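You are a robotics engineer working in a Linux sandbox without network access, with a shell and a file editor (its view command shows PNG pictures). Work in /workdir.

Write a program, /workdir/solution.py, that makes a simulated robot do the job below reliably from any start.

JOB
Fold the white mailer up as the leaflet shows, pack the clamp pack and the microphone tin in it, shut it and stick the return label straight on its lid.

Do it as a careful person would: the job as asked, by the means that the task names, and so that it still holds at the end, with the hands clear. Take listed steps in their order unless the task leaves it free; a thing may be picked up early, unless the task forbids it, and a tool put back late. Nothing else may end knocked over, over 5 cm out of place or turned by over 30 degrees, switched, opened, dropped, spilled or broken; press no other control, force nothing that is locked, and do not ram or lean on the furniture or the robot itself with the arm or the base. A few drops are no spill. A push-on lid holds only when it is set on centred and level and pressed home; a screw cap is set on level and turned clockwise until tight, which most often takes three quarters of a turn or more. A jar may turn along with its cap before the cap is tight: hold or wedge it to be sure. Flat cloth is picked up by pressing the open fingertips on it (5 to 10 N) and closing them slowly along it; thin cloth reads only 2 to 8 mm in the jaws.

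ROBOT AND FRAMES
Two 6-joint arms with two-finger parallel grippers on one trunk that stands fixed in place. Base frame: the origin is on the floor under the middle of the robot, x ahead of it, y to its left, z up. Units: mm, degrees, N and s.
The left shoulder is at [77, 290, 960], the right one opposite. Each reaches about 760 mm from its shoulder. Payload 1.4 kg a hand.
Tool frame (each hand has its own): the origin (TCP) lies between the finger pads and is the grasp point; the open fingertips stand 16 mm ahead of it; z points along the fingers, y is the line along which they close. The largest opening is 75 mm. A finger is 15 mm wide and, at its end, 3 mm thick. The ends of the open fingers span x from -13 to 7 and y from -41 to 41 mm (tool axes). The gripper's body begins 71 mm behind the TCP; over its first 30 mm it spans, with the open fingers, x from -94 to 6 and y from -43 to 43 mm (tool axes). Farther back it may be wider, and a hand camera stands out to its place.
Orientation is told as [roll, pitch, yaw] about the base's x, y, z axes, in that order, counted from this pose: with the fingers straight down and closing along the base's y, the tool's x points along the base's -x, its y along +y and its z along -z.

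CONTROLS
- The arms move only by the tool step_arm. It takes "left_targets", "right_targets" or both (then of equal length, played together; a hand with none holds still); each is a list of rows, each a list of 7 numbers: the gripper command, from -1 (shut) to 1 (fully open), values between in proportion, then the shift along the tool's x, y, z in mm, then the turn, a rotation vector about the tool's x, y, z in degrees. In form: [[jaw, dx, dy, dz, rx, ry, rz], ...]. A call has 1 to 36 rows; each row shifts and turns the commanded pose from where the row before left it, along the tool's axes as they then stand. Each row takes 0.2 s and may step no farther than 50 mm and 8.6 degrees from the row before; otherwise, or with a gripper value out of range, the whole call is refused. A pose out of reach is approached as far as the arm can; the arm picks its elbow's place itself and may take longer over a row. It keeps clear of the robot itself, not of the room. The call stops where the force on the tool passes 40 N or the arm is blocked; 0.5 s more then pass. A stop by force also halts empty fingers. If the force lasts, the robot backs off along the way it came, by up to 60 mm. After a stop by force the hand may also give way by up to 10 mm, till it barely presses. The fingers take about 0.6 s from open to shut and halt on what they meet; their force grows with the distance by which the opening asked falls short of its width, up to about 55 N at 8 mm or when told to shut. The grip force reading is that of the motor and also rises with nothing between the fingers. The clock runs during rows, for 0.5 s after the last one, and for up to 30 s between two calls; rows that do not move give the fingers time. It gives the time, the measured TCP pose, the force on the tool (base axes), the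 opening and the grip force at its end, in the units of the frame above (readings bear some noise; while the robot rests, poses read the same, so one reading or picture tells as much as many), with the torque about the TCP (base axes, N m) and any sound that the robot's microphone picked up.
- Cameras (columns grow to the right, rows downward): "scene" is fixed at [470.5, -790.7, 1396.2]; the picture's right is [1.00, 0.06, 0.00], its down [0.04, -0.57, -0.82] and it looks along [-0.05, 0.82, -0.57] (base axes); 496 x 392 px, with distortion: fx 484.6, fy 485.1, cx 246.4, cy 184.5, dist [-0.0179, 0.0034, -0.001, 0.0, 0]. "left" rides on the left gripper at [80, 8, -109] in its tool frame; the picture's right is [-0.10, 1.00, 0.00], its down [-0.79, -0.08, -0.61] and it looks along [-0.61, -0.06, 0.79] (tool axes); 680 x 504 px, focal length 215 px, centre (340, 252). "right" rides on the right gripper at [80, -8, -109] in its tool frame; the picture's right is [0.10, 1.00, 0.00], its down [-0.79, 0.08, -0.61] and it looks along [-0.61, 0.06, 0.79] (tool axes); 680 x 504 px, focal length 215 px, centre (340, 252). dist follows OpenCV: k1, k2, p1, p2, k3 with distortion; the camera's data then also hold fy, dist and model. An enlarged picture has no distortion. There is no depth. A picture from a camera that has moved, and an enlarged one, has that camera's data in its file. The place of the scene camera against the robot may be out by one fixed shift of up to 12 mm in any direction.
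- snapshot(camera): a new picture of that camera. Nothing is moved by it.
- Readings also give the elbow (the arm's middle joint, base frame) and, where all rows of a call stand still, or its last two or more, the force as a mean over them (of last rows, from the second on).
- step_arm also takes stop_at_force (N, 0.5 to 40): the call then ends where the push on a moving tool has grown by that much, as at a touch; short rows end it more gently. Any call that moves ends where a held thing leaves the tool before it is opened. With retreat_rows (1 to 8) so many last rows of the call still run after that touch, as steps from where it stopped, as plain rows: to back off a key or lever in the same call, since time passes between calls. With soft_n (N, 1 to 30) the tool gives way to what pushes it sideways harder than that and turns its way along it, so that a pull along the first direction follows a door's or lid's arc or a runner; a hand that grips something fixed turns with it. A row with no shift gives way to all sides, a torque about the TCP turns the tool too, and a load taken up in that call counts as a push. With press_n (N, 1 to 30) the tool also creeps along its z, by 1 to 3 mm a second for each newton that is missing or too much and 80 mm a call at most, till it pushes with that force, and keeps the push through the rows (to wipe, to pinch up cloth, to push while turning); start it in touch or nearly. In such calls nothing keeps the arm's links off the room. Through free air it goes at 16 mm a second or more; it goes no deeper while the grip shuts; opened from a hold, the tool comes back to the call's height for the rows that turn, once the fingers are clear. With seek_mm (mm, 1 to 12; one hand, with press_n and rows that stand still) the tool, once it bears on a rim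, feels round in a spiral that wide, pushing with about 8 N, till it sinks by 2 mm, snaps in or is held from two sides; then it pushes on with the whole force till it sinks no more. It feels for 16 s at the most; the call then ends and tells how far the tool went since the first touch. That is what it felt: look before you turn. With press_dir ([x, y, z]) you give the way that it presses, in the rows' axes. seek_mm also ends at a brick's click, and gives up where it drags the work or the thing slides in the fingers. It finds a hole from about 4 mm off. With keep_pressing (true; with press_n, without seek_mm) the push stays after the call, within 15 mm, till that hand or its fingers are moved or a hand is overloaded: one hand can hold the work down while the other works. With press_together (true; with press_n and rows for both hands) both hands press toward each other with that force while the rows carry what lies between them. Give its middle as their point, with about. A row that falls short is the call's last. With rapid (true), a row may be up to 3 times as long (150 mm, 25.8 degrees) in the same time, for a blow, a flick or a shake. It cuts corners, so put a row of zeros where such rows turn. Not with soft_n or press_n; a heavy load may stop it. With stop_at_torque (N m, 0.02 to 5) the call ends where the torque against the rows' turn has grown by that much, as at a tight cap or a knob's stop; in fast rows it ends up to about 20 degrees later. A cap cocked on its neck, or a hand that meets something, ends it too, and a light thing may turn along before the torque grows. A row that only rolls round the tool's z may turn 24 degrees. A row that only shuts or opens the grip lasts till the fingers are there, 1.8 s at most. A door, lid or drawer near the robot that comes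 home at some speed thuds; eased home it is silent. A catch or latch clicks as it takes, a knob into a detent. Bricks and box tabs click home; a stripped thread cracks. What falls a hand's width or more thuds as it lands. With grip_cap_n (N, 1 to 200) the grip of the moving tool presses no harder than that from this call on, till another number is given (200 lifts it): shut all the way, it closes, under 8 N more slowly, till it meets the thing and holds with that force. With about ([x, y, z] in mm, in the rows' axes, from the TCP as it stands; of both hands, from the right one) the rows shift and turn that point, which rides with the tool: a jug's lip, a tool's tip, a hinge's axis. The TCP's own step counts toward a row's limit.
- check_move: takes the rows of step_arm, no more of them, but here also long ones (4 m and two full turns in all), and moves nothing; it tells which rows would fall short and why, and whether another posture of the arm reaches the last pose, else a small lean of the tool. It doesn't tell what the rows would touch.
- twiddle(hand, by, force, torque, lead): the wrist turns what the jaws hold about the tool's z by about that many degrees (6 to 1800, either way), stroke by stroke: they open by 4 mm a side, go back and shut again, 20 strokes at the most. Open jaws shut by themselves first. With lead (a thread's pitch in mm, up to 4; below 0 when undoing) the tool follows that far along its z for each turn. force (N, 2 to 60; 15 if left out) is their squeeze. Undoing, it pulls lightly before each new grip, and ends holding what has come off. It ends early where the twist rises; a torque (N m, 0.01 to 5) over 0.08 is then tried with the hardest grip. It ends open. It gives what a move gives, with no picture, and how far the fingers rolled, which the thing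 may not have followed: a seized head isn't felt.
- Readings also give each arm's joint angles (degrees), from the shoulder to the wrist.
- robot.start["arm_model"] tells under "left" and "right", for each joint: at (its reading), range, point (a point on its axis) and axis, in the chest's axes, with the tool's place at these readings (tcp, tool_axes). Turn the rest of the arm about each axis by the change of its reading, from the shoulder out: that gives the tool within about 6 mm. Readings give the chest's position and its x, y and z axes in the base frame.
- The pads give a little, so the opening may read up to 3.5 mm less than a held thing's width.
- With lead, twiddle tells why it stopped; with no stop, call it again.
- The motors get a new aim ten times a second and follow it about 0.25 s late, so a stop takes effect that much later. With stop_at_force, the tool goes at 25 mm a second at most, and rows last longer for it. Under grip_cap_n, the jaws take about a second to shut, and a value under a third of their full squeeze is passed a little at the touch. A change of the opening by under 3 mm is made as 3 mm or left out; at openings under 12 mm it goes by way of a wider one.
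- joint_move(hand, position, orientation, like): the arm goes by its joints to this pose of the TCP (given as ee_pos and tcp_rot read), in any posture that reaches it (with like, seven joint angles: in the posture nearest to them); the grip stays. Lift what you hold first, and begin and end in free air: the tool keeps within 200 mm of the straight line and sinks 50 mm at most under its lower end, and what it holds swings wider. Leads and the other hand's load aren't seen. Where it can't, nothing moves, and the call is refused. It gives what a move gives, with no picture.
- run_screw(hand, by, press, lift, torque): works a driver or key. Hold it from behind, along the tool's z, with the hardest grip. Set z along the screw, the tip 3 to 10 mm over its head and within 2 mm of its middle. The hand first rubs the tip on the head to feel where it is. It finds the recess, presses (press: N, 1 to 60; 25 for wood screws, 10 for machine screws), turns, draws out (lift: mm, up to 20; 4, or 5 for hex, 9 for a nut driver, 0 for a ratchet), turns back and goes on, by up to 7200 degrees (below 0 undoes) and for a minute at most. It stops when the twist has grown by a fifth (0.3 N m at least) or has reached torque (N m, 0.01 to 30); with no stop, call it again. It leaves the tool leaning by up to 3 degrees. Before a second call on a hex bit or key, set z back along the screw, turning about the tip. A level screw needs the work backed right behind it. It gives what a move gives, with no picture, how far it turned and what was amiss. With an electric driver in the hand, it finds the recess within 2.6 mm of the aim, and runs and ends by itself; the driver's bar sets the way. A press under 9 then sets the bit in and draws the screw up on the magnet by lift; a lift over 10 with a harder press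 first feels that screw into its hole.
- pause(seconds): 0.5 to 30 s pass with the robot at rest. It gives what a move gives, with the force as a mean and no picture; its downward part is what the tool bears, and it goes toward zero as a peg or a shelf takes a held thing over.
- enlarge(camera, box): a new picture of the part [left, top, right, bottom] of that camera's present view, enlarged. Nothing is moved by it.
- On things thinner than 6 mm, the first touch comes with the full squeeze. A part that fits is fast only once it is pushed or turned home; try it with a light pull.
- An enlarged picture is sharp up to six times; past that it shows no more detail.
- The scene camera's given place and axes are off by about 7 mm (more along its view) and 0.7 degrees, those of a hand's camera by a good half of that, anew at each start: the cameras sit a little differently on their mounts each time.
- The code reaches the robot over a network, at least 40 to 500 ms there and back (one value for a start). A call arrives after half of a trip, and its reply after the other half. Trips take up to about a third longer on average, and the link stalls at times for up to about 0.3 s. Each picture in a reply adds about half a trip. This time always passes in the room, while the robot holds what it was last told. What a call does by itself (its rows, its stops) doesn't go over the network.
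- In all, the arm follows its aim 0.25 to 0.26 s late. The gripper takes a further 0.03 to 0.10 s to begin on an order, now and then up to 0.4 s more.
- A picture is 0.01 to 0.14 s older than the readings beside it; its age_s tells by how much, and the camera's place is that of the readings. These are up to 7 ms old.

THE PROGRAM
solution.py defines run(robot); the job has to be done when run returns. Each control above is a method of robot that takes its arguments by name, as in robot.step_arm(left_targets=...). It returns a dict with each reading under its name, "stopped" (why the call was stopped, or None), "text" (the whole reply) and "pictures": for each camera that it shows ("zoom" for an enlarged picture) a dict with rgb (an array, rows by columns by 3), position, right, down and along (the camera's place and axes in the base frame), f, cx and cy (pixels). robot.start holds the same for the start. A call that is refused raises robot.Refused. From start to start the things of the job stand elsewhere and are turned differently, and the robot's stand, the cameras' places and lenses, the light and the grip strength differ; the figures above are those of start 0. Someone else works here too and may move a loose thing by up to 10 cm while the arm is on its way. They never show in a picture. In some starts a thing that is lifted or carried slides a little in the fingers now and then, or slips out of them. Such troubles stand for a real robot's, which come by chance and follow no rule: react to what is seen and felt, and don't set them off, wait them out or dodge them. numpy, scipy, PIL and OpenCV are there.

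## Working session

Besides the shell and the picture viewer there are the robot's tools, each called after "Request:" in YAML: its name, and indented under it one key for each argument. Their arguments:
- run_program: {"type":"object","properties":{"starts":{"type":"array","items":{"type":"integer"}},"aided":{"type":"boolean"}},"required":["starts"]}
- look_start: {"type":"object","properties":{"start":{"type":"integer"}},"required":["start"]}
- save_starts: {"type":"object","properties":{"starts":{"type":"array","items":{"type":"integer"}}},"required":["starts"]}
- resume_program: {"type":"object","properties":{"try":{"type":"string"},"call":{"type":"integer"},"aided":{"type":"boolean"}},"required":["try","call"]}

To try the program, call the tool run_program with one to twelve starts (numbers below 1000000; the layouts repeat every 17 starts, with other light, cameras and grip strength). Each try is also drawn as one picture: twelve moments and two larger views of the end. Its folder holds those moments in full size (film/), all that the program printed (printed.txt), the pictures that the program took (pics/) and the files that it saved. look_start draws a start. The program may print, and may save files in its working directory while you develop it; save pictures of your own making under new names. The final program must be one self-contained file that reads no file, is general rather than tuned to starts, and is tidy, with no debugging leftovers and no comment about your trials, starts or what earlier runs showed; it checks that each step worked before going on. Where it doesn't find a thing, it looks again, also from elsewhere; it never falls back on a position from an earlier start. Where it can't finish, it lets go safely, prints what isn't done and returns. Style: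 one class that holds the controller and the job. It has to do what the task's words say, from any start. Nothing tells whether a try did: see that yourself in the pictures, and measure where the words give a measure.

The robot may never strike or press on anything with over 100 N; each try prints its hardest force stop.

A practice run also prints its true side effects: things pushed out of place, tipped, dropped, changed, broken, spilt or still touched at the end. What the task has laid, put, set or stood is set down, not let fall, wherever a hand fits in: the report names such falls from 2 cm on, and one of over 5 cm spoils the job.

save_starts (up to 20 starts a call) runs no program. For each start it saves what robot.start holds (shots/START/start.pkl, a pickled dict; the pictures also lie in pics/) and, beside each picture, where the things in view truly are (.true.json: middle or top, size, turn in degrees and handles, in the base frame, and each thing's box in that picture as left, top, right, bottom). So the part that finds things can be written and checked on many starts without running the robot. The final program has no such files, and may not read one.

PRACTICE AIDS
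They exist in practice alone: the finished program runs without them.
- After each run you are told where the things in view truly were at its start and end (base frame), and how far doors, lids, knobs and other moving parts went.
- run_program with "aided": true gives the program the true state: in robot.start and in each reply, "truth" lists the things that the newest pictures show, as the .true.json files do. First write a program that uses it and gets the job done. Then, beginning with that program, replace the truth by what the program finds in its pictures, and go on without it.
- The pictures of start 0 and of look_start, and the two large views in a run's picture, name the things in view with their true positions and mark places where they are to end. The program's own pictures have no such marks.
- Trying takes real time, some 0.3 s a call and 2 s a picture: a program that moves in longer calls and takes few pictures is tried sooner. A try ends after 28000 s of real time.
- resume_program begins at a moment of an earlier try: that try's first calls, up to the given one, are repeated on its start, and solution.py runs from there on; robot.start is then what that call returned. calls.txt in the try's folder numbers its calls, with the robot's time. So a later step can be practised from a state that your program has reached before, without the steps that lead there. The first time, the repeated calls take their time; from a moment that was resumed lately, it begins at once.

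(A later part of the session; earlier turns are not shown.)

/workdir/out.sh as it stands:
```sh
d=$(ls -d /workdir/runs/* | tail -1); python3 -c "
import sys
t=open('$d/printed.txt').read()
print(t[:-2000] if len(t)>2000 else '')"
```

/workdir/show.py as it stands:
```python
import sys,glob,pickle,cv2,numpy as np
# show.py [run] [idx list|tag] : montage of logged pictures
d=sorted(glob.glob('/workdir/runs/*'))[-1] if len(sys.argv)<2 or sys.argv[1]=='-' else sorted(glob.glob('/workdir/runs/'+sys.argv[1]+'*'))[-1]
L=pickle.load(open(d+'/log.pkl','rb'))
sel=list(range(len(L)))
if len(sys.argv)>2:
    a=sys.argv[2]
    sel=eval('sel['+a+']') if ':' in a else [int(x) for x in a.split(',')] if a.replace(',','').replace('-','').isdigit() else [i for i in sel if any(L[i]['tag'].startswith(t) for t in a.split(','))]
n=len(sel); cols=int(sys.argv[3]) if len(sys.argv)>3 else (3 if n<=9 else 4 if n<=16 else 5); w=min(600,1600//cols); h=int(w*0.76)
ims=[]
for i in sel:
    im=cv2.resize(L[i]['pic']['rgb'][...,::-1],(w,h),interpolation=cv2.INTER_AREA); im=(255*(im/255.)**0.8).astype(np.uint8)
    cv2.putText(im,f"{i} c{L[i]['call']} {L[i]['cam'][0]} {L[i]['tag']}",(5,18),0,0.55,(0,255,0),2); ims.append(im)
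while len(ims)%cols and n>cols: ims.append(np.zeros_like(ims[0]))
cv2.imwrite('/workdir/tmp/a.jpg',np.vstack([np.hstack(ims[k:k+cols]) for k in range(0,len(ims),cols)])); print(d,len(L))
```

```bash
cd /workdir; cat dev/fold.py; cat dev/devtools.py; cat dev/e20.py; cat mk.py
```

```text
    # ---------------------------------------------------------------- poses in the mailer's frame

    def pose(self, place, R, force=(0, 0, 0), lever=(0, 0, 0)):
        """A pose of the tips from a place and a force in the mailer's axes; the force acts `lever` away from them."""
        force = self.box_R @ np.array(force, float)
        return self.at(*place), R, np.r_[force, np.cross(self.box_R @ np.array(lever, float) / 1000, force)]

    def turned(self, R, w):
        return self.box_R @ turn(*w) @ self.box_R.T @ R

    def reaches(self, hand, poses):
        return self.track(hand, poses, 40, 8) is not None

    def slanted(self, hand, outward, back, roll=0.0):
        """The hand leans to its own side and toward the front; its camera faces the front, or with roll 90 that side."""
        return self.box_R @ turn(-SIDE[hand] * outward) @ turn(y=-back) @ turn(z=-SIDE[hand] * roll) @ DOWN

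    def aside(self, hand, roll=45.0):
        self.go(hand, self.pose((-10, SIDE[hand] * 200, 130), self.slanted(hand, 15, 5, roll)), step=40)

    def frame(self, panel, angles):
        """The turn and shift that take a panel of the flat blank to its place at these crease angles."""
        parent, crease, out, _ = PANELS[panel]
        if parent is None:
            return np.eye(3), np.zeros(3)
        R, t = self.frame(parent, angles)
        M, c = turn(*(angles.get(panel, 0) * np.cross(np.r_[out, 0], UP))), np.r_[crease, CARD / 2]
        return R @ M, t + R @ (c - M @ c)

    def outside(self, panel, spot, angles, behind=4.0):
        """Where a fingertip stands that touches the outside of a panel at a spot of the flat blank, and the way it pushes."""
        M, t = self.frame(panel, angles)
        return M @ np.r_[spot, CARD / 2 - behind] + t, M[:, 2]

    def stiffness(self, hand, way):
        """The force per millimetre with which the arm resists a push along this direction."""
        points, axes = self.chain(hand, self.joints(hand))[2:]
        levers = np.cross(axes, (self.tip(hand)[0] - points) / 1000) @ way
        return 1e-3 / (levers ** 2 / STIFFNESS).sum()

    def sweep(self, hand, path, stops, force, most=10.0):
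        """Push a panel through these angles, the harder the more the fingertip lags; path(angle) is place, way, orientation."""
        for a, b in zip(stops, stops[1:] + stops[-1:] * 2):
            steps = [path(angle) for angle in np.linspace(a, b, int(abs(b - a) / 12) + 2)[1:]]
            self.go(hand, *[self.pose(place, R, force * way) for place, way, R in steps], step=15, rest=1)
            way = self.box_R @ steps[-1][1]
            lag = (self.goal[hand][0] - self.tip(hand)[0]) @ way
            self.say('sweep %.0f %.1fN lag %.0f' % (b, force, lag), hand)
            if b == stops[-1] and lag < 3:
                break
            force = np.clip(force + 0.9 * lag * self.stiffness(hand, way), 0, most)
        return lag

    def hold(self, hand, u, v, R, force=18.0):
        """Press the mailer to the table with shut fingertips."""
        down = self.touch(hand, *self.pose((u, v, CARD), R, -force * UP))
        self.go(hand, self.pose((u, v, 100), R), down[0], jaw=0, rest=1)
        self.settle(hand, *down[0], within=3, tries=1)
        self.go(hand, *down[1:])

    def lift(self, hand, height=100.0):
        p, R = self.tip(hand)[0], self.goal[hand][1]
        self.go(hand, (p, R), (np.r_[p[:2], TABLE + height], R))

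    # ---------------------------------------------------------------- the flat blank

    def steer(self, target):
        """Slide the flat blank to a place and square to the robot, caged between two fingertips in opposite corners."""
        yaw, start = turn_of(self.box_R)[2], self.box_p
        n = int(max(np.linalg.norm(target - start) / 10, abs(yaw) / 4)) + 2
        slant = 1 if yaw > 0 else -1
        above, paths, ends = {}, {}, {}
        for h in HANDS:
            flip = SIDE[h] * np.array([slant, 1, 0])
            places = [self.at(*(flip * c)) for c in ((72, 150, 0), (70, 140, 0), (68, 132, 0), (62, 131, 0))]
            places += [start + s * (target - start) + turn(z=yaw * (1 - s)) @ (flip * [56, 130, 0]) for s in np.linspace(0, 1, n)]
            for lean in (5, 12, 20, 28, 36, 44):
                poses = [(p + [0, 0, 1], self.stance(h, p, lean), np.r_[3 * unit(p - last + [0, 0, -1e-3])[:2], -5])
                         for p, last in zip(places, places[:1] + places)]
                above[h] = [(poses[0][0] + [0, 0, z], poses[0][1]) for z in (60, 14)]
                if self.reaches(h, above[h] + poses + [(poses[-1][0] + [0, 0, 70], poses[-1][1])]):
                    break
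            paths[h], ends[h] = self.touch(h, *poses[0])[1:] + poses[1:], poses[-1]
        self.move(**above, jaw=dict.fromkeys(HANDS, 0), rest=1)
        for h in HANDS:
            self.settle(h, *above[h][-1], within=2.5)
        self.move(**paths, rest=1)
        self.say('steered', *HANDS)
        self.move(**{h: [(self.tip(h)[0] + [0, 0, z], self.goal[h][1]) for z in (0, 12, 70)] for h in HANDS}, rest=1)
        self.box_p, self.box_R = target, np.eye(3)

    def prise(self, hand, edge, out, camera, tilt=42.0, land=(7.0, 0.0)):
        """Raise a panel that lies on the table: one finger bears on the card past the crease, the other lifts the edge."""
        edge, out, camera = np.r_[edge, 0.0], np.r_[out, 0.0], np.r_[camera, 0.0]
        axis = np.cross(out, UP)

        def on_toe(R, place, angle, force):
            lever = turn(*(angle * axis)) @ (out * OPEN / 2)
            return self.pose(place - lever, self.turned(R, angle * axis), force, lever)

        def on_heel(R, angle, width, press, share=0.9):
            lever = turn(*(angle * axis)) @ (-out * width / 2)
            return self.pose(edge - width * out + CARD * UP - lever, self.turned(R, angle * axis), -press * UP, share * lever)

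        start = edge + land[0] * out + land[1] * camera
        for lean in (0.03, 0.15, 0.25, 0.35):
            R = self.facing(-lean * camera - UP, camera)
            down = self.touch(hand, *on_toe(R, start, -8, -4 * UP))
            down += [on_toe(R, edge - 2 * out, a, -f * UP - out) for a, f in ((-8, 4), (-3, 6))] + [on_heel(R, -2.3, OPEN, 30, 0.2)]
            if self.reaches(hand, down + [on_heel(R, tilt + 1, OPEN, 30), on_heel(R, tilt + 1, 60, 0)]):
                break
        self.go(hand, on_toe(R, start + 60 * UP, -8, 0 * UP), down[0], jaw=OPEN, rest=1, grip_cap_n=200)
        self.settle(hand, *down[0], within=1.5, tries=2)
        self.go(hand, *down[1:], step=5)
        self.go(hand, jaw=0, rest=2, grip_cap_n=13)
        width = self.state[hand + '_grip_width']
        self.say('pinch %.2f %.0fN' % (lean, self.state[hand + '_grasp_force']), hand)
        self.go(hand, *[on_heel(R, a, width, 30) for a in np.r_[4, np.linspace(11, tilt, 5)]], swing=8.3)
        self.say('tilt %.0fN' % self.state[hand + '_grasp_force'], hand)
        held = self.state[hand + '_grip_width'] > 50
        self.go(hand, on_heel(R, tilt, OPEN, 10), jaw=OPEN, grip_cap_n=200, rest=1)
        p, tilted = on_heel(R, tilt, OPEN, 0)[:2]
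        self.go(hand, (p, tilted), (p + 60 * UP, R))
        return held

    # ---------------------------------------------------------------- walls and ears

    def raise_back(self, top=112):
        self.aside('right')
        self.hold('left', -12, 40, self.slanted('left', 22, 28, 85))

        def wing(angle, v=-100.0):
            return *self.outside('right wing', (168, v), {'back': angle}, 6), self.slanted('right', 55 + angle / 12, 0)

        R = wing(0)[2]
        self.go('right', self.pose((160, -150, 90), R), self.pose((160, -140, 14), R), jaw=0, rest=1)
        self.go('right', self.pose((160, -104, 10), R), step=12)
        self.sweep('right', wing, [8, 60, top], 1.8, 4)
        self.go('right', *[self.pose(p, R) for p, _, R in [wing(a) for a in np.linspace(top, 40, 6)] + [wing(40, -150)]], step=20)
        self.say('rest', 'right')

    def raise_front(self):
        self.aside('right')
        self.hold('left', 22, 35, self.slanted('left', 33, 0, 90), 26)
        R = self.slanted('right', 35, 8, 85)

        def wall(angle):
            edge, way = self.outside('front', (-109, -40), {'front': angle}, 2)
            face = self.outside('front', (-51.4 - 43, -40), {'front': angle})[0]
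            return (edge - [0, 0, 16], unit(way + [0.4, 0, 0]), R) if angle < 75 else (face, way, R)

        self.go('right', self.pose((-122, -42, 60), R), self.pose((-120, -42, 14), R), jaw=0, rest=1)
        self.go('right', self.pose((-114, -42, 5), R), self.pose(wall(22)[0], R, (1.5, 0, 0)), step=5)
        self.sweep('right', wall, [22, 50, 90, 115, 135], 4)
        p = self.tip('right')[0]
        self.go('right', (p, R, self.box_R @ [4, 0, -6]), (p + self.box_R @ [4, 0, -6], R, self.box_R @ [9, 0, -22]), rest=1)
        self.say('150', 'right')
        self.go('right', *[self.pose(wall(a)[0], R) for a in np.linspace(135, 76, 6)], self.pose((-72, -40, 50), R), step=20)
        self.lift('right')
        self.say('rest', 'right')

    def fold_ear(self, hand, end, top=162):
        side, panel = SIDE[hand], '%s %s ear' % (hand, end)

        def ear(angle, behind=5.0):
            if end == 'front':
                R = self.slanted(hand, 36, np.interp(angle, [0, 60, 160], [12, 8, -18]), np.interp(angle, [0, 100], [85, 0]))
            else:
                R = self.slanted(hand, 52 - angle / 12, 5 + angle / 6, angle / 4)
            return *self.outside(panel, (80 if end == 'back' else -78, side * 114), {**self.angle, panel: angle}, behind), R

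        p, _, R = ear(-10, 14)
        self.go(hand, self.pose(p + [0, side * 45, 60], R), self.pose(p + [0, side * 30, 8], R), self.pose(p, R), jaw=0)
        self.sweep(hand, ear, [-10, 60, 120, top], 2, 5)
        p, way, R = ear(top)
        self.go(hand, self.pose(p, R), self.pose(p - 12 * way, R), self.pose(p - 15 * way + [0, 0, 70], R))
        self.say('rest', hand)

import pickle, base64
np.set_printoptions(precision=1, suppress=True, linewidth=200)
SHORT={'front wall':'F','back wall':'B','lid':'lid','tuck flap':'flap','left front ear':'LFe','right front ear':'RFe','left back ear':'LBe','right back ear':'RBe','left outer wall':'Lo','right outer wall':'Ro','left wall top':'Lt','right wall top':'Rt','left inner wall':'Li','right inner wall':'Ri','left lid wing':'Lw','right lid wing':'Rw'}
HIST=[]; SNAP={}
class Dev(MailerJob):
    def __init__(s, robot):
        s.log=[]; s.ncall=0; s.tag=''
        class W:
            def __getattr__(w, n):
                a=getattr(robot,n)
                if n in ('start','Refused'): return a
                def f(**k):
                    s.ncall+=1; r=a(**k)
                    if 'truth' in r: s.truth=r['truth']
                    for line in r['text'].split('\n'):
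                        if any(x in line for x in ('sound','heard','click','stopped','reach','thud')): print('   !',s.ncall,line[:200])
                    return r
                return f
        st=dict(robot.start)
        if 'arm_model' not in st or 'left' not in st.get('pictures',{}) or st['time']>0:
            s.robot=W(); s.state=st; s.truth=st.get('truth'); return
        super().__init__(W()); s.truth=st.get('truth')
    def on_look(s, camera, picture, reply):
        s.log.append(dict(tag=s.tag,call=s.ncall,cam=camera,pic=picture,truth=reply.get('truth'),box=(s.box_p,s.box_R),tips={h:s.tip(h) for h in HANDS},jaw={h:s.state[h+'_grip_width'] for h in HANDS},q={h:s.joints(h) for h in HANDS},ang=dict(getattr(s,'angle',{}))))
    def move(s,*a,**k):
        ok=k.pop('ok',False); r=super().move(*a,**k)
        s.snap()
        HIST.append(dict(call=s.ncall,r=r,cmd=dict(s.command),goal=dict(s.goal),state={k:v for k,v in s.state.items() if k not in ('pictures','truth')}))
        if r and not ok and not (k.get('stop_at_force') or k.get('stop_at_torque')): s.say('ABORT',*HANDS); raise RuntimeError(r)
        return r
    def T(s): return {t['name'].replace('white mailer ',''):t for t in s.truth or []}
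    def ang(s):
        T=s.T(); o=' '.join(f"{v}={T[k]['now']:.0f}" for k,v in SHORT.items() if k in T and abs(T[k]['now'])>0.6)
        if 'white mailer' in T: m=T['white mailer']; c=s.local(np.array(m['centre'])); o+=f" |box {c[0]:.0f},{c[1]:.0f},{c[2]:.0f} y{(m['yaw']+90-turn_of(s.box_R)[2]+90)%180-90:.0f} t{m['tilt']}"
        return o
    def say(s, tag, *hands):
        o=f'{s.ncall:3d} {tag}'
        for h in hands:
            f=lambda a,d=0:','.join(f'{x:.{d}f}' for x in a); t=s.local(s.tip(h)[0])
            o+=f" {h[0].upper()}({f(t,1)}) d({f(s.local(s.goal[h][0])-t)}) r({f(s.box_R.T@turn_of(s.goal[h][1]@s.tip(h)[1].T))}) F({f(s.box_R.T@s.force(h))}) w{s.state[h+'_grip_width']:.0f}"
        print(o, s.ang()); s.snap()
    def zoom(s, P, half, tag='', cam='scene'):
        c=dict(s.scene0) if cam=='scene' else dict(f=215.,cx=340.,cy=252.,size=(504,680))
        if cam!='scene': c['p'],c['R']=s.camera(cam)
        u,v=s.project(c,P); z=(P-c['p'])@c['R'][:,2]; H,W=c['size']
        hw=min(half*c['f']/z,W/2-1); hh=hw*H/W
        u=np.clip(u,hw,W-hw); v=np.clip(v,hh,H-hh); s.tag=tag
        return s.look(cam,[u-hw,v-hh,u+hw,v+hh])
    def box_from_truth(s):
        m=s.T()['white mailer']; s.box_p=np.array(m['centre'][:2]+[740.]); s.box_R=turn(z=m['yaw']+90)
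        if not hasattr(s,'scene0'):
            c=dict(s.state['pictures']['scene']); c['p'],c['R']=s.given_camera(c); c['size']=c.pop('rgb').shape[:2]; s.scene0=c
    def P(s,pos,R,F=(0,0,0),off=(0,0,0)):
        F=s.box_R@np.array(F,float); return s.at(*pos),R,np.r_[F,np.cross(s.box_R@np.array(off,float)/1000,F)]
    def rot(s,R,u=0,v=0,z=0): return s.box_R@turn(u,v,z)@s.box_R.T@R
    def sync(s,off=(1.2,5)):
        m=s.T()['white mailer']; y=turn_of(s.box_R)[2]; s.box_R=turn(z=y+(m['yaw']+90-1-y+90)%180-90); s.box_p=np.array(m['centre'][:2]+[740.])-np.r_[off,0]
    def sync_angles(s):
        if not hasattr(s,'angle'): s.angle={}
        for k,v in s.T().items():
            if 'now' in v: s.angle[k.replace(' wall top',' top').replace(' wall','').replace('tuck ','').replace('lid wing','wing')]=v['now']
    def snap(s):
        d={k:v for k,v in s.__dict__.items() if k not in ('robot','log','state','truth')}
        d['state']={k:v for k,v in s.state.items() if k not in ('pictures','truth','arm_model')}
        SNAP[s.ncall]=pickle.dumps(d)
    def mark(s, name):
        d={k:v for k,v in s.__dict__.items() if k not in ('robot','log','state','truth')}
        d['state']={k:v for k,v in s.state.items() if k not in ('pictures','truth')}
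        pickle.dump(d,open(f'mark_{name}.pkl','wb')); print('MARK',name,'call',s.ncall)
    def restore(s):
        s.__dict__.update(pickle.loads(base64.b64decode(MARK))); s.log=[]
        if not hasattr(s,'goal'): s.goal={h:s.full(s.tip(h)) for h in HANDS}
def run(robot):
    s=Dev(robot)
    try:
        if MARK: s.restore()
        experiment(s)
    except RuntimeError as e:
        import traceback; print('ERR',e,[f'{f.name}:{f.lineno}' for f in traceback.extract_tb(e.__traceback__)][1:])
    finally:
        pickle.dump(s.log,open('log.pkl','wb')); pickle.dump(SNAP,open('snap.pkl','wb')); pickle.dump((HIST,s.arm),open('hist.pkl','wb'))
def sd(a): return np.sin(np.radians(a))
def cd(a): return np.cos(np.radians(a))
A=lambda *a: np.array(a,float)
def experiment(s):
    s.angle={'back':48,'front':80}; s.sync_angles()
    if not MARK: s.hold('left', 22, 35, s.slanted('left', 33, 0, 90), 26)
    s.aside('right',60); s.fold_ear('right','front'); s.angle['right front ear']=95; s.aside('right',20); s.sync_angles()
    s.fold_ear('right','back'); s.angle['right back ear']=90
    s.zoom(s.at(0,-40,30),130,'ears')
    s.lift('left'); s.aside('left',60); s.sync(); s.sync_angles()
    s.hold('right', 15, -26, s.slanted('right', 33, 0, 90), 22)
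    s.fold_ear('left','front'); s.angle['left front ear']=95; s.aside('left',20); s.sync_angles()
    s.fold_ear('left','back'); s.angle['left back ear']=90
    s.zoom(s.at(0,0,30),160,'ears')
import sys,base64,glob,pickle
# mk.py exp.py [mark.pkl | run:call]
src=open('/workdir/dev/core.py').read()+open('/workdir/dev/fold.py').read()+open('/workdir/dev/devtools.py').read()
mark=b''
if len(sys.argv)>2:
    a=sys.argv[2]
    if ':' in a:
        r,c=a.split(':'); d=sorted(glob.glob('/workdir/runs/'+r+'*'))[-1]; S=pickle.load(open(d+'/snap.pkl','rb')); mark=S[int(c)]
    else: mark=open(a,'rb').read()
src+=f'\nMARK={base64.b64encode(mark).decode()!r}\n'+open(sys.argv[1]).read()
compile(src,'solution.py','exec'); open('/workdir/solution.py','w').write(src)
```

Request:
resume_program:
  try: "032_start0"
  call: 121
  aided: true

```text
start 0: the program ran to its end; ended at 317 s after 30 calls; force stops 0; side effects: ml box is still touched; picture: runs/033_start0/film.png
truly, at the start (base frame, mm): white mailer middle [432.0, -7.0, 741.0], turned -121.0 degrees; clamp pack middle [454.0, 276.0, 752.0], turned -25.0 degrees; white mailer inside top [435.0, -9.0, 743.0], turned -121.0 degrees; microphone tin middle [500.0, 360.0, 752.0], turned -29.0 degrees; return label middle [460.0, -315.0, 815.0], turned -101.0 degrees; white mailer left front ear middle [417.0, 122.0, 741.0], turned to -0.0 degrees (shut 90.0, open 0.0); white mailer front wall middle [364.0, 35.0, 741.0], turned to 0.0 degrees (shut 90.0, open 0.0); white mailer right front ear middle [312.0, -54.0, 741.0], turned to -0.0 degrees (shut 90.0, open 0.0); white mailer right wall top middle [358.0, -130.0, 741.0], turned to -0.0 degrees (shut 90.0, open 0.0); white mailer right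 inner wall middle [342.0, -156.0, 741.0], turned to -0.0 degrees (shut 90.0, open 0.0); white mailer left outer wall middle [490.0, 89.0, 741.0], turned to -0.0 degrees (shut 90.0, open 0.0); white mailer right outer wall middle [374.0, -103.0, 741.0], turned to -0.0 degrees (shut 90.0, open 0.0); white mailer left wall top middle [506.0, 117.0, 741.0], turned to -0.0 degrees (shut 90.0, open 0.0); white mailer left inner wall middle [522.0, 143.0, 741.0], turned to -0.0 degrees (shut 90.0, open 0.0); white mailer right back ear middle [446.0, -135.0, 741.0], turned to 0.0 degrees (shut 90.0, open 0.0); loan tray middle [477.0, 318.0, 744.0], turned -29.0 degrees
truly, at the end (base frame, mm): white mailer middle [377.0, 24.0, 741.0], turned -100.0 degrees; clamp pack middle [454.0, 276.0, 752.0], turned -25.0 degrees; white mailer inside top [381.0, 23.0, 743.0], turned -100.0 degrees; microphone tin middle [500.0, 360.0, 752.0], turned -29.0 degrees; return label middle [460.0, -315.0, 815.0], turned -101.0 degrees; white mailer right back ear middle [422.0, -70.0, 775.0], turned to 77.5 degrees (shut 90.0, open 0.0); white mailer back wall middle [450.0, 11.0, 758.0], turned to 36.1 degrees (shut 90.0, open 0.0); white mailer right outer wall middle [357.0, -87.0, 742.0], turned to 0.5 degrees (shut 90.0, open 0.0); white mailer left back ear middle [451.0, 95.0, 775.0], turned to 81.3 degrees (shut 90.0, open 0.0); white mailer front wall middle [315.0, 35.0, 767.0], turned to 65.7 degrees (shut 90.0, open 0.0); white mailer right front ear middle [298.0, -66.0, 766.0], turned to 0.7 degrees (shut 90.0, open 0.0); white mailer left lid wing middle [529.0, 91.0, 805.0], turned to 0.0 degrees (shut 90.0, open 0.0); white mailer right wall top middle [352.0, -118.0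, 742.0], turned to 1.3 degrees (shut 90.0, open 0.0); white mailer lid middle [512.0, 0.0, 805.0], turned to 0.7 degrees (shut 90.0, open 0.0); white mailer left front ear middle [350.0, 115.0, 775.0], turned to 75.3 degrees (shut 90.0, open 0.0); white mailer left outer wall middle [396.0, 134.0, 742.0], turned to 0.8 degrees (shut 90.0, open 0.0)
truly, parts that move: white mailer left front ear turns from 90 (shut) to 0 (open) degrees: -0 at the start, -24 to 145.5 on the way, 75.3 at the end; white mailer front wall turns from 90 (shut) to 0 (open) degrees: 0 at the start, 0 to 146.1 on the way, 65.7 at the end; white mailer right front ear turns from 90 (shut) to 0 (open) degrees: -0 at the start, -24 to 17.5 on the way, 0.7 at the end; white mailer right wall top turns from 90 (shut) to 0 (open) degrees: -0 at the start, -0 to 6.9 on the way, 1.3 at the end; white mailer right inner wall turns from 90 (shut) to 0 (open) degrees: -0 at the start, -0 to 14.8 on the way, 14.8 at the end; white mailer left outer wall turns from 90 (shut) to 0 (open) degrees: -0 at the start, -0 to 2.4 on the way, 0.8 at the end; white mailer right outer wall turns from 90 (shut) to 0 (open) degrees: -0 at the start, -9.1 to 0.5 on the way, 0.5 at the end; white mailer left wall top turns from 90 (shut) to 0 (open) degrees: -0 at the start, -0 to 1 on the way, 1 at the end
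124 sweep 60 2.0N lag 7 R(-41.6,-103.0,35.3) d(12,2,-3) r(-0,-2,-1) F(-6,-5,5) w0 F=111 B=47 LFe=-11 RFe=18 Lo=1 Ro=-5 Lt=1 Rt=4 Ri=15 |box 1,5,3 y1 t1
125 sweep 120 2.9N lag 13 R(-41.2,-90.5,42.9) d(16,23,-9) r(4,-5,2) F(-4,-13,12) w0 F=122 B=47 LFe=-11 RFe=17 Lo=2 Ro=-9 Lt=1 Rt=7 Ri=15 |box 2,6,5 y1 t2
126 sweep 162 5.0N lag -24 R(-81.9,-82.6,51.4) d(40,33,-21) r(7,-12,1) F(-1,-14,14) w0 F=96 B=47 lid=1 LFe=-11 RFe=13 Lo=1 Lt=1 Rt=1 Ri=15 |box -4,14,1 y-4 t0
127 rest R(-27.6,-58.7,99.1) d(0,5,4) r(1,-0,0) F(-0,-0,-1) w0 F=79 B=47 lid=1 LFe=-11 RFe=1 Lo=1 Lt=1 Rt=1 |box -4,14,1 y-4 t0
130 sweep 60 2.0N lag -3 R(46.6,-99.0,39.5) d(5,-2,1) r(-1,-2,-1) F(2,-0,-1) w0 F=79 B=50 LFe=-11 RBe=45 Lo=1 Lt=1 Rt=1 Ri=15 Rw=5 |box -4,14,1 y-4 t0
131 sweep 120 1.4N lag 2 R(47.5,-72.2,38.6) d(0,5,6) r(1,-1,1) F(2,-2,-1) w0 F=79 B=39 LFe=-11 RBe=107 Lo=1 Lt=1 Rt=1 Ri=15 Rw=5 |box -4,14,1 y-4 t0
132 sweep 162 2.2N lag 0 R(61.2,-55.8,31.5) d(-1,7,1) r(0,-0,1) F(-2,-3,1) w0 F=79 B=32 lid=1 LFe=-11 RBe=150 Lo=1 Lt=1 Rt=1 Rw=5 |box -4,14,1 y-4 t0
133 rest R(48.1,-56.6,106.7) d(1,3,6) r(0,-0,0) F(0,-1,-3) w0 F=79 B=34 lid=1 LFe=-11 RBe=78 Lo=1 Lt=1 Li=14 Rw=5 |box -4,14,1 y-4 t0
141 sweep 60 2.0N lag -8 L(-18.3,99.8,39.4) d(-12,2,-7) r(0,3,-0) F(-3,0,1) w0 F=90 B=34 LFe=66 RFe=1 RBe=78 Lo=1 Lt=1 Rt=1 Li=14 |box 0,5,1 y1 t0
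142 sweep 120 0.6N lag 2 L(-25.8,69.8,35.6) d(1,-3,-2) r(-1,0,-0) F(-5,1,1) w0 F=78 B=34 LFe=110 RFe=1 RBe=78 Lo=1 Lt=1 Rt=1 Li=14 |box 0,5,1 y1 t0
143 sweep 162 1.0N lag 1 L(-41.9,51.3,33.4) d(0,-2,-3) r(-1,0,-0) F(-1,1,1) w0 F=66 B=34 LFe=146 RFe=1 RBe=78 Lo=1 Lt=1 Rt=1 Li=14 |box 0,5,1 y1 t0
144 rest L(-30.9,54.0,96.6) d(4,-0,7) r(-1,-1,-0) F(3,-1,-1) w0 F=66 B=34 lid=1 LFe=76 RFe=1 RBe=78 Lo=1 Lt=1 Rt=1 |box 0,5,1 y1 t0
147 sweep 60 2.0N lag -2 L(56.2,98.2,36.9) d(4,3,3) r(1,-1,0) F(3,2,-3) w0 F=66 B=44 LFe=75 RFe=1 LBe=52 RBe=78 Lo=1 Lt=1 Li=14 |box 0,5,1 y1 t0
148 sweep 120 1.6N lag -2 L(54.4,65.4,41.8) d(3,2,2) r(1,-1,0) F(1,1,-1) w0 F=66 B=39 LFe=75 RFe=1 LBe=120 RBe=78 Lo=1 Lt=1 Rt=1 |box 0,5,1 y1 t0
149 sweep 162 0.8N lag 2 L(65.0,52.5,30.7) d(1,-3,-0) r(-0,-1,-1) F(2,2,0) w0 F=66 B=36 lid=1 LFe=75 RFe=1 LBe=156 RBe=78 Lo=1 Lt=1 |box 0,5,1 y1 t0
150 rest L(55.2,56.1,107.3) d(3,-2,5) r(-0,-0,-0) F(2,0,-3) w0 F=66 B=36 lid=1 LFe=75 RFe=1 LBe=82 RBe=78 Lo=1 Rt=1 |box 0,5,1 y1 t0
```

```bash
cd /workdir; sh out.sh | head -20; python3 show.py - : 2
```

```text
124 sweep 60 2.0N lag 7 R(-41.6,-103.0,35.3) d(12,2,-3) r(-0,-2,-1) F(-6,-5,5) w0 F=111 B=47 LFe=-11 RFe=18 Lo=1 Ro=-5 Lt=1 Rt=4 Ri=15 |box 1,5,3 y1 t1
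125 sweep 120 2.9N lag 13 R(-41.2,-90.5,42.9) d(16,23,-9) r(4,-5,2) F(-4,-13,12) w0 F=122 B=47 LFe=-11 RFe=17 Lo=2 Ro=-9 Lt=1 Rt=7 Ri=15 |box 2,6,5 y1 t2
126 sweep 162 5.0N 
/workdir/runs/033_start0 2
```

View /workdir/tmp/a.jpg

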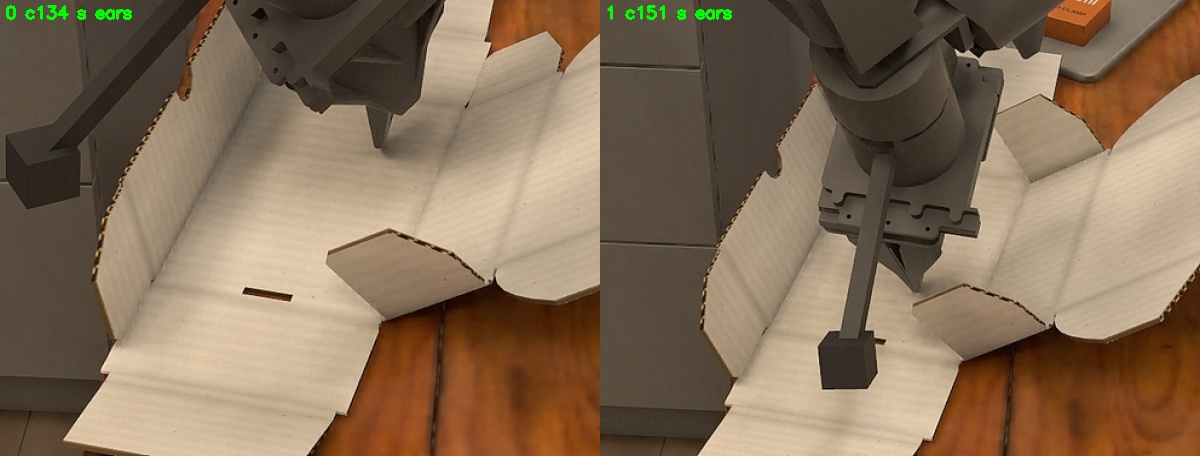

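View /workdir/runs/033_start0/film.png

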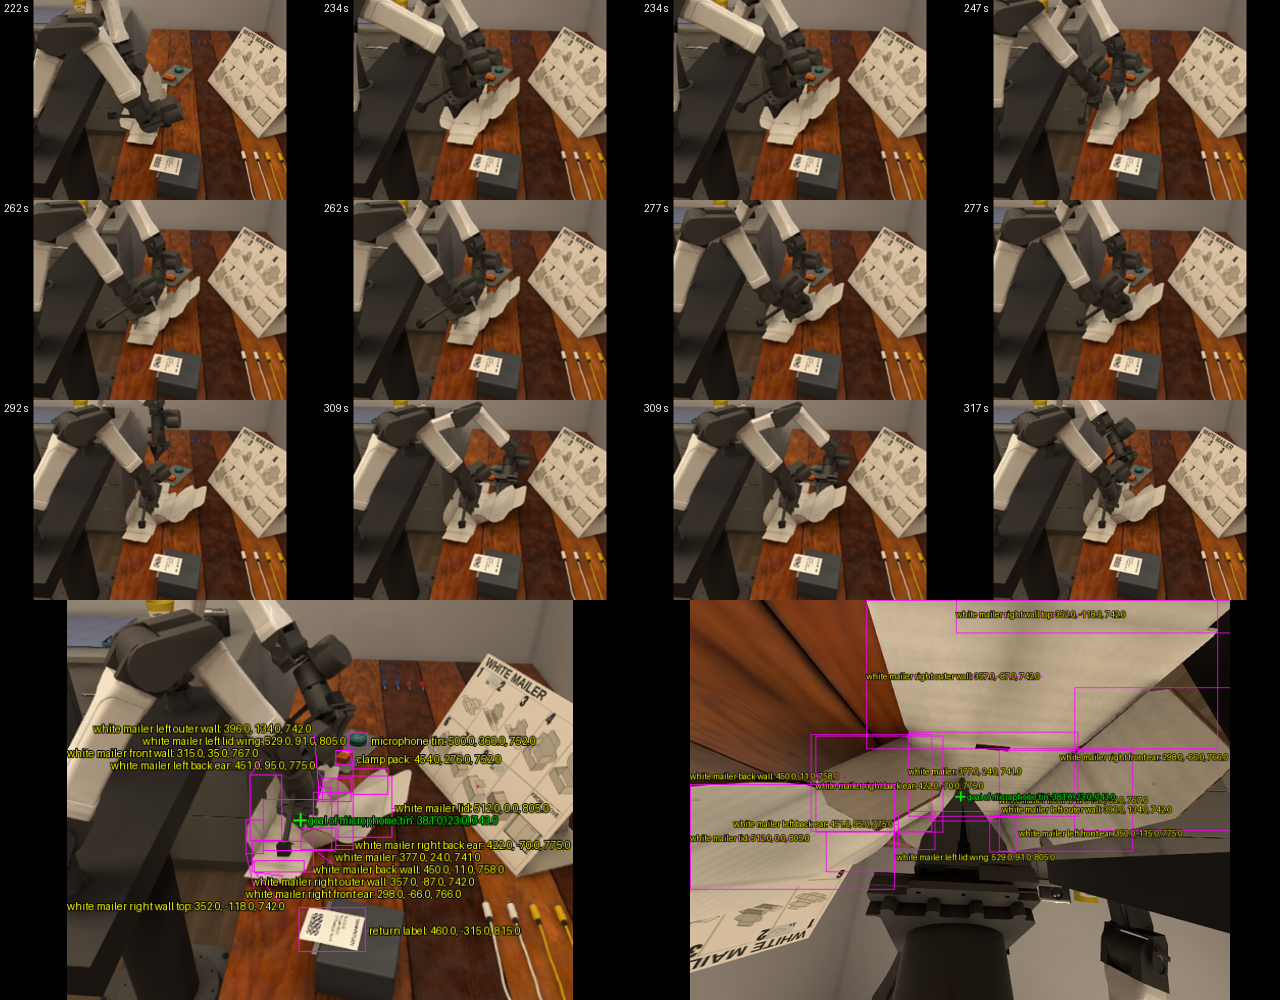

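```bash
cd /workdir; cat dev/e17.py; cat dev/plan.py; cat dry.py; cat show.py
```

```text
def hold(s,h,u,v,F=20):
    g=SIDE[h]; R=s.turned(s.leaning(180,26,180),(-g*22,0,0))
    down=s.touch(h,*s.pose((u,v,3),R,(0,0,-F)))
    s.go(h,s.pose((u,v,110),R),down[0],jaw=0,rest=1); s.settle(h,*down[0],within=2); s.go(h,*down[1:])
def roll(s,h):
    g=SIDE[h]
    def P(w,z,tilt,jaw,fw=0,fz=0):
        R=s.turned(s.leaning(180,26,180),(-g*tilt,0,0)); out=A(0,g*cd(tilt),-sd(tilt))
        return s.pose(A(0,g*w,z)+out*jaw/2,R,(0,g*fw,fz))+(jaw,)
    s.go(h,P(222,80,45,0),P(222,16,45,0),rest=1); s.settle(h,*P(220,12,45,0)[:2],within=2)
    s.go(h,P(216,3,45,0,0,-2),P(204,3,45,0,-2,-2),P(192,5,45,0,-2,0),step=8); s.say('in',h)
    s.go(h,P(184,24,45,0,-1,1),P(155,52,45,0,-1,1),step=12); s.say('a',h)
    s.go(h,P(120,76,42,20,-1.5,0.5),P(88,84,38,45,-2,0),step=15); s.say('b',h)
    s.go(h,P(60,78,30,60,-2,-1),P(42,64,25,60,-1,-2),step=12); s.say('c',h); s.zoom(s.at(0,g*70,40),110,'c')
    s.go(h,P(42,45,18,58,0,-3),P(44,26,8,52,0,-3),step=8); s.say('d',h); s.zoom(s.at(0,g*70,40),110,'d')
    s.go(h,P(60,20,3,30,0,-2),P(68,18,0,18,0,-2),step=5,rest=2); s.say('e',h)
    s.go(h,P(74,18,0,9,0,-2),step=3,rest=3); s.say('f %.0fN'%s.state[h+'_grasp_force'],h); s.zoom(s.at(0,g*70,40),110,'f')
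    s.go(h,P(74,18,0,30),rest=3); s.say('open',h)
    s.go(h,P(64,90,0,40),rest=3); s.say('up',h); s.zoom(s.at(0,g*70,40),110,'up')
def experiment(s):
    hold(s,'left',0,30); s.say('hold','left')
    roll(s,'right')
# offline design toolkit: exec(open('dev/plan.py').read())
import pickle,numpy as np,cv2
exec(open('/workdir/dev/core.py').read())
np.set_printoptions(precision=1,suppress=True,linewidth=200)
A=lambda *a: np.array(a,float)
def sd(a): return np.sin(np.radians(a))
def cd(a): return np.cos(np.radians(a))
def mirror(poly): return poly+[(u,-v) for u,v in poly[::-1]]
PAN={'base':(None,(0,0),(0,0),mirror([(51.4,83.3),(-51.4,83.3)])),
 'F':('base',(-51.4,0),(-1,0),mirror([(-51.4,80.8),(-109,80.8)])),
 'B':('base',(51.4,0),(1,0),mirror([(108.6,80.8),(51.4,80.8)])),
 'lid':('B',(108.6,0),(1,0),mirror([(208.5,73.1),(108.6,73.1)])),
 'flap':('lid',(208.5,0),(1,0),mirror([(260.3,46),(254,61.2),(239,67.6),(208.5,67.6)]))}
for n,g in (('L',1),('R',-1)):
    f=lambda poly:[(u,g*v) for u,v in poly][::g]
    PAN[n+'Fe']=('F',(0,80*g),(0,g),f([(-55,80),(-55,124),(-59.2,127.7),(-91.3,127.6),(-105.6,102.7),(-107,80)]))
    PAN[n+'Be']=('B',(0,80*g),(0,g),f([(107,80),(105.6,102.7),(91.3,127.6),(59.2,127.7),(55,124),(55,80)]))
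    PAN[n+'o']=('base',(0,83.3*g),(0,g),f([(53.3,83.3),(53.3,140.3),(-53.3,140.3),(-53.3,83.3)]))
    PAN[n+'t']=(n+'o',(0,140.3*g),(0,g),f([(49.1,140.3),(49.1,147.1),(-49.1,147.1),(-49.1,140.3)]))
    PAN[n+'i']=(n+'t',(0,147.1*g),(0,g),f([(49,147.1),(45.9,202.5),(-45.9,202.5),(-49,147.1)]))
    PAN[n+'w']=('lid',(0,71.7*g),(0,g),f([(203,71.7),(185.5,120.4),(154.2,120.4),(130.8,104.6),(116,87.3),(110,71.7)]))
def frames(ang):
    out={}
    for n,(par,piv,o,poly) in PAN.items():
        if par is None: out[n]=(np.eye(3),np.zeros(3)); continue
        M=turn(*(ang.get(n,0)*np.cross(A(*o,0),A(0,0,1)))); c=A(*piv,1.5); R,t=out[par]
        out[n]=(R@M,t+R@(c-M@c))
    return out
def on(ang,n,u,v,z=1.5):
    R,t=frames(ang)[n]; return R@A(u,v,z)+t
PTS={}
for n,(par,piv,o,poly) in PAN.items():
    P=np.array(poly,np.float32); e=[a+(b-a)*k for a,b in zip(P,np.roll(P,-1,0)) for k in np.arange(0,1,4/max(4,np.linalg.norm(b-a)))]
    g=[(u,v) for u in np.arange(P[:,0].min(),P[:,0].max(),6) for v in np.arange(P[:,1].min(),P[:,1].max(),6) if cv2.pointPolygonTest(P,(float(u),float(v)),False)>0]
    X=np.array(e+g); PTS[n]=np.c_[X,np.full(len(X),1.5)]
def seg(X,a,b):
    a=np.array(a,float); d=np.array(b,float)-a; t=np.clip((X-a)@d/(d@d+1e-9),0,1); return np.linalg.norm(X-a-t[:,None]*d,axis=1)
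def boxd(q): q=np.array(q); return np.linalg.norm(np.maximum(q,0),axis=0)+np.minimum(q.max(0),0)
def finger_sdf(X,jaw):
    x,y,d=X[:,0],np.abs(X[:,1])-jaw/2,16-X[:,2]
    return boxd([np.maximum(-d,d-72),np.maximum(x-7,(-4-d*0.98-x)*0.714),np.maximum(-y,(y-2.5-0.24*d)*0.97)])
def caps(s,h,p,R,q):
    W=lambda *x:p+R@(A(*x)-TIP); g=SIDE[h]
    c=[(W(-44,0,-90),W(-44,0,-160),30),(W(-16,0,-122),W(70,8*g,-122),12),(W(80,8*g-10,-114),W(80,8*g+10,-114),20)]
    if q is not None:
        _,_,P,ax=s.chain(h,q); m=W(-44,0,-166)
        c+=[(m,P[3],34),(m,m+(P[4]-m)*1.9,32),(P[3]-ax[3]*20,P[3]+ax[3]*20,36),(P[3],P[2],40),(P[2],P[1],45)]
    return c
def hand_sdf(s,h,p,R,jaw,q,Xw,skip=0):
    X=(Xw-p)@R+TIP; f=finger_sdf(X,jaw)
    b=boxd([np.abs(X[:,0]+44)-50,np.abs(X[:,1])-max(45,jaw/2+24),np.abs(X[:,2]+69)-16])
    for a,e,r in caps(s,h,p,R,q): b=np.minimum(b,seg(Xw,a,e)-r)
    return f,b,X
def hand_pts(s,h,p,R,jaw,q):
    P=[(x,g*(jaw/2+t*(2.5+0.24*d)),16-d) for d in (0,12,25,40,55,70) for x in np.linspace(7,-4-d*0.98,2+d//20) for g in (1,-1) for t in (0,1)]
    w=max(45,jaw/2+24); P+=[(x,y,z) for x in (-94,-69,-44,-19,6) for y in (-w,-w/2,0,w/2,w) for z in (-53,-85)]
    dep=16-np.array(P)[:,2]; P=(np.array(P)-TIP)@R.T+p; r=np.zeros(len(P))
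    for a,e,rr in caps(s,h,p,R,q):
        n=2+int(np.linalg.norm(e-a)/30); P=np.r_[P,np.linspace(a,e,n)]; r=np.r_[r,[rr]*n]; dep=np.r_[dep,[99]*n]
    return P,r,dep
class Rb: start=pickle.load(open('/workdir/shots/0/start.pkl','rb'))
s=MailerJob(Rb); s.box_p=A(365,0,740); s.box_R=np.eye(3)
def ik(h,p,R,q=None):
    if q is None:
        best=None
        for roll in (0,-70,70):
            q0=s.arm[h]['at'].copy(); q0[1]=60;q0[2]=70;q0[3]=30; q0[5]=roll; r=s.solve(h,p-R@TIP,R,q0)
            if best is None or r[1]<best[1]-0.01: best=r
            if best[1]<0.1: break
        return best
    return s.solve(h,p-R@TIP,R,q)
def card(ang,pose=None):
    Fr=frames(ang); X={n:PTS[n]@R.T+t for n,(R,t) in Fr.items()}
    if pose: X={n:x@pose[0].T+pose[1] for n,x in X.items()}
    return {n:x@s.box_R.T+s.box_p for n,x in X.items()}
def check(h,pl,R,jaw,ang,touch=(),other=None,q=None,near=14,pose=None,X=None):
    """pl in box frame; returns dict of clearances"""
    p=s.at(*pl); q,miss=ik(h,p,R,q); o={'miss':miss,'joint':s.margin(h,q) if miss<1 else -miss,'q':q}
    X=X or card(ang,pose); names=np.concatenate([[n]*len(x) for n,x in X.items()]); Xw=np.concatenate(list(X.values()))
    f,b,L=hand_sdf(s,h,p,R,jaw,q,Xw)
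    t=np.isin(names,list(touch)); f=np.where(t,99,f)
    d=np.minimum(f,b)-1.5; k=d.argmin(); o['card']=d[k]; o['who']=names[k]+('f' if f[k]<b[k] else 'b')
    P,r,dep=hand_pts(s,h,p,R,jaw,q); m=dep>near
    o['table']=(P[m,2]-r[m]-743).min()
    o['board']=(boxd([P[:,0]-165,np.abs(P[:,2]-875)-15,np.abs(P[:,1])-420])-r)[:-16].min()
    if other:
        h2,pl2,R2,j2,q2=other; f,b,_=hand_sdf(s,h2,s.at(*pl2),R2,j2,q2,P); o['arm']=(np.minimum(f,b)-r).min()
    return o
def fmt(o): return ' '.join(f'{k}={v:.0f}' if k!='who' else f'({v})' for k,v in o.items() if k not in('q','miss'))
def ori(az,lean,roll):
    """body leans toward azimuth az (box frame, 0=+u back, 90=left, 180=robot); roll 0: camera on top, 180: underneath"""
    return s.box_R@turn(z=az)@turn(y=lean)@turn(z=roll)@DOWN
def draw(items,ang,views=((180,30),(90,0),(180,0),(180,89)),size=380,half=220,centre=(0,0,70),pose=None):
    ims=[]
    for az,el in views:
        e=s.box_R@A(cd(az)*cd(el),sd(az)*cd(el),sd(el)); rt=unit(np.cross(A(0,0,1),e)); up=np.cross(e,rt); c=s.at(*centre); polys=[]
        pr=lambda X:np.c_[size/2+(X-c)@rt*size/2/half,size/2-(X-c)@up*size/2/half]
        for n,(R,t) in frames(ang).items():
            X=np.c_[PAN[n][3],np.full(len(PAN[n][3]),1.5)]@R.T+t
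            if pose: X=X@pose[0].T+pose[1]
            X=X@s.box_R.T+s.box_p; polys.append((X,(190,220,230)))
        for h,pl,R,jaw,q in items:
            p=s.at(*pl); col=(200,120,60) if h=='left' else (60,60,200); W=lambda P:(np.array(P,float)-TIP)@R.T+p
            for g in (1,-1): polys.append((W([(x,g*(jaw/2+t*(2.5+.24*d)),16-d) for d in (0,70) for x in (7,-4-.98*d) for t in (0,1)]),col))
            w=max(45,jaw/2+24); polys.append((W([(x,y,z) for x in (-94,6) for y in (-w,w) for z in (-53,-85)]),col))
            for a,b,r in caps(s,h,p,R,q):
                k=np.array([rt*cd(t)+up*sd(t) for t in range(0,360,30)])*r; polys.append((np.r_[a+k,b+k],col))
        im=np.full((size,size,3),255,np.uint8)
        cv2.polylines(im,[pr(np.array([A(165,y,z) if x else A(100,y,z) for x,y,z in ((1,-400,860),(1,400,860),(1,400,890),(0,400,890),(0,-400,890),(1,-400,890))])).astype(np.int32)],True,(0,150,0))
        for X,col in sorted(polys,key=lambda a:(a[0]@e).mean()):
            H=cv2.convexHull(pr(X).astype(np.int32)); o=im.copy(); cv2.fillConvexPoly(o,H,col); im=cv2.addWeighted(o,.55,im,.45,0); cv2.polylines(im,[H],True,(0,0,0),1,cv2.LINE_AA)
        ims.append(im)
    return np.hstack(ims)
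def opt(fun,lo,hi,n=150,it=250,seed=0):
    rng=np.random.default_rng(seed); lo=A(*lo); hi=A(*hi); X=lo+(hi-lo)*rng.random((n,len(lo))); Y=[fun(x) for x in X]; out=[]
    for k in np.argsort(Y)[::-1][:2]:
        x,y=X[k],Y[k]
        for i in range(it//2):
            z=np.clip(x+(hi-lo)*rng.normal(size=len(lo))*0.12*(1-i/(it//2))**1.5,lo,hi); w=fun(z)
            if w>y: x,y=z,w
        out.append((y,x))
    return sorted(out,key=lambda a:-a[0])
def score(c): return min(c['joint']*1.5,c['card'],c['table']+8,c['board']-10,c.get('arm',99)-15)
def union(states):
    Xs=[card(a) for a in states]; return {n:np.concatenate([X[n] for X in Xs]) for n in Xs[0] if n!='base' and any(a.get(n,0)!=0 or n in('B','lid','flap','F') or n[1:] in('w','Be','Fe') for a in states)}
# dry.py exp.py [x y yaw] : run an experiment on a perfect fake robot, report clearances per call
import sys,types
exec(open('/workdir/dev/plan.py').read())
src=''.join(open('/workdir/dev/'+f).read() for f in ('core.py','fold.py','devtools.py'))+'\nMARK=""\n'+open(sys.argv[1]).read()
G={}; exec(src,G)
LONG={v:k for k,v in G['SHORT'].items()}
def short(a): return {n:a.get(LONG[n].replace(' wall top',' top').replace(' wall','').replace('tuck ','').replace('lid wing','wing'),0) for n in LONG}
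class Dry(G['MailerJob']):
    lim=float(sys.argv[5]) if len(sys.argv)>5 else 14
    def __init__(d):
        d.q={}; d.robot=None; d.ncall=0; d.shots=[]
        super().__init__(Rb); d.state=dict(d.state); d.angle={}; d.box_p=A(*(sys.argv[2:4] or (365,0)),740); d.box_R=turn(z=float(sys.argv[4]) if len(sys.argv)>4 else 0)
        s.box_p,s.box_R=d.box_p,d.box_R
        for h in HANDS: d.go(h,d.park(h))
    def joints(d,h): return d.q[h] if h in d.q else super().joints(h)
    def tip(d,h): return d.goal[h][:2] if hasattr(d,'goal') else super().tip(h)
    def move(d,left=None,right=None,jaw=None,step=30.,swing=7.,rest=0,**o):
        import traceback; where=' '.join(f'{f.name}' for f in traceback.extract_stack()[1:-1] if f.name not in('go','experiment'))+f':{[f.lineno for f in traceback.extract_stack() if f.name not in ("go","move")][-1]}'
        d.ncall+=1; d.jaw.update(jaw or {}); paths={h:p for h,p in zip(HANDS,(left,right)) if p}; T={h:d.track(h,p,step,swing) for h,p in paths.items()}
        for h in T:
            if T[h] is None: print('UNREACHABLE',h,where,[k for k in range(len(paths[h])) if d.track(h,paths[h][:k+1],step,swing) is None][0]); T[h]=[]
        s.box_p,s.box_R=d.box_p,d.box_R
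        if not hasattr(d,'cur'): d.cur={h:(*d.tip(h),75) for h in HANDS}
        w={}
        for k in range(max([len(t) for t in T.values()]+[0])):
            for h in T:
                if T[h]:
                    p,R,j=T[h][min(k,len(T[h])-1)]; d.q[h]=d.solve(h,p,R,d.joints(h))[0]; d.cur[h]=(p+R@TIP,R,j)
            for h in T:
                o_=[x for x in HANDS if x!=h][0]; P,r,dep=hand_pts(s,h,*d.cur[h],d.joints(h)); f,b,_=hand_sdf(s,o_,*d.cur[o_],d.joints(o_),P)
                for n,v in (('arm',(np.minimum(f,b)-r).min()),('board',(boxd([P[:,0]-165,np.abs(P[:,2]-875)-15,np.abs(P[:,1])-420])-r)[:-16].min()),('joint',d.margin(h,d.joints(h))+6)): w[h[0]+n]=min(w.get(h[0]+n,999),v)
        X=card(short(d.angle)); names=np.concatenate([[n]*len(x) for n,x in X.items()]); Xw=np.concatenate(list(X.values()))
        for h in paths:
            d.goal[h]=d.full(paths[h][-1]); d.jaw[h]=d.cur[h][2]; d.cur[h]=(*d.goal[h][:2],d.jaw[h]); q=d.solve(h,d.goal[h][0]-d.goal[h][1]@TIP,d.goal[h][1],d.joints(h))[0]
            f,b,_=hand_sdf(s,h,*d.cur[h],q,Xw); w[h[0]+'body:'+names[b.argmin()]]=b.min()
            P,r,dep=hand_pts(s,h,*d.cur[h],q); w[h[0]+'table']=(P[dep>30,2]-r[dep>30]).min()-735
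        for h in HANDS: d.state[h+'_grip_width']=50
        bad={k:v for k,v in w.items() if v<d.lim}
        if bad: print(d.ncall,where,' '.join(f'{k}={v:.0f}' for k,v in bad.items()))
    def say(d,*a): pass
    def sync(d,*a): pass
    def sync_angles(d,*a): pass
    def zoom(d,*a,**k): d.shots.append(draw([(h,d.local(d.cur[h][0]),*d.cur[h][1:],d.joints(h)) for h in HANDS],short(d.angle),views=((180,10),(-90,0)),size=380,centre=(0,0,90)))
d=Dry(); G['experiment'](d); print('calls',d.ncall)
if d.shots:
    S=d.shots[-6:]; S+=[S[0]*0]*(len(S)%2); cv2.imwrite('/workdir/tmp/a.png',np.vstack([np.hstack(S[k:k+2]) for k in range(0,len(S),2)]))
import sys,glob,pickle,cv2,numpy as np
# show.py [run] [idx list|tag] : montage of logged pictures
d=sorted(glob.glob('/workdir/runs/*'))[-1] if len(sys.argv)<2 or sys.argv[1]=='-' else sorted(glob.glob('/workdir/runs/'+sys.argv[1]+'*'))[-1]
L=pickle.load(open(d+'/log.pkl','rb'))
sel=list(range(len(L)))
if len(sys.argv)>2:
    a=sys.argv[2]
    sel=eval('sel['+a+']') if ':' in a else [int(x) for x in a.split(',')] if a.replace(',','').replace('-','').isdigit() else [i for i in sel if any(L[i]['tag'].startswith(t) for t in a.split(','))]
n=len(sel); cols=int(sys.argv[3]) if len(sys.argv)>3 else (3 if n<=9 else 4 if n<=16 else 5); w=min(600,1600//cols); h=int(w*0.76)
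ims=[]
for i in sel:
    im=cv2.resize(L[i]['pic']['rgb'][...,::-1],(w,h),interpolation=cv2.INTER_AREA); im=(255*(im/255.)**0.8).astype(np.uint8)
    cv2.putText(im,f"{i} c{L[i]['call']} {L[i]['cam'][0]} {L[i]['tag']}",(5,18),0,0.55,(0,255,0),2); ims.append(im)
while len(ims)%cols and n>cols: ims.append(np.zeros_like(ims[0]))
cv2.imwrite('/workdir/tmp/a.jpg',np.vstack([np.hstack(ims[k:k+cols]) for k in range(0,len(ims),cols)])); print(d,len(L))
```

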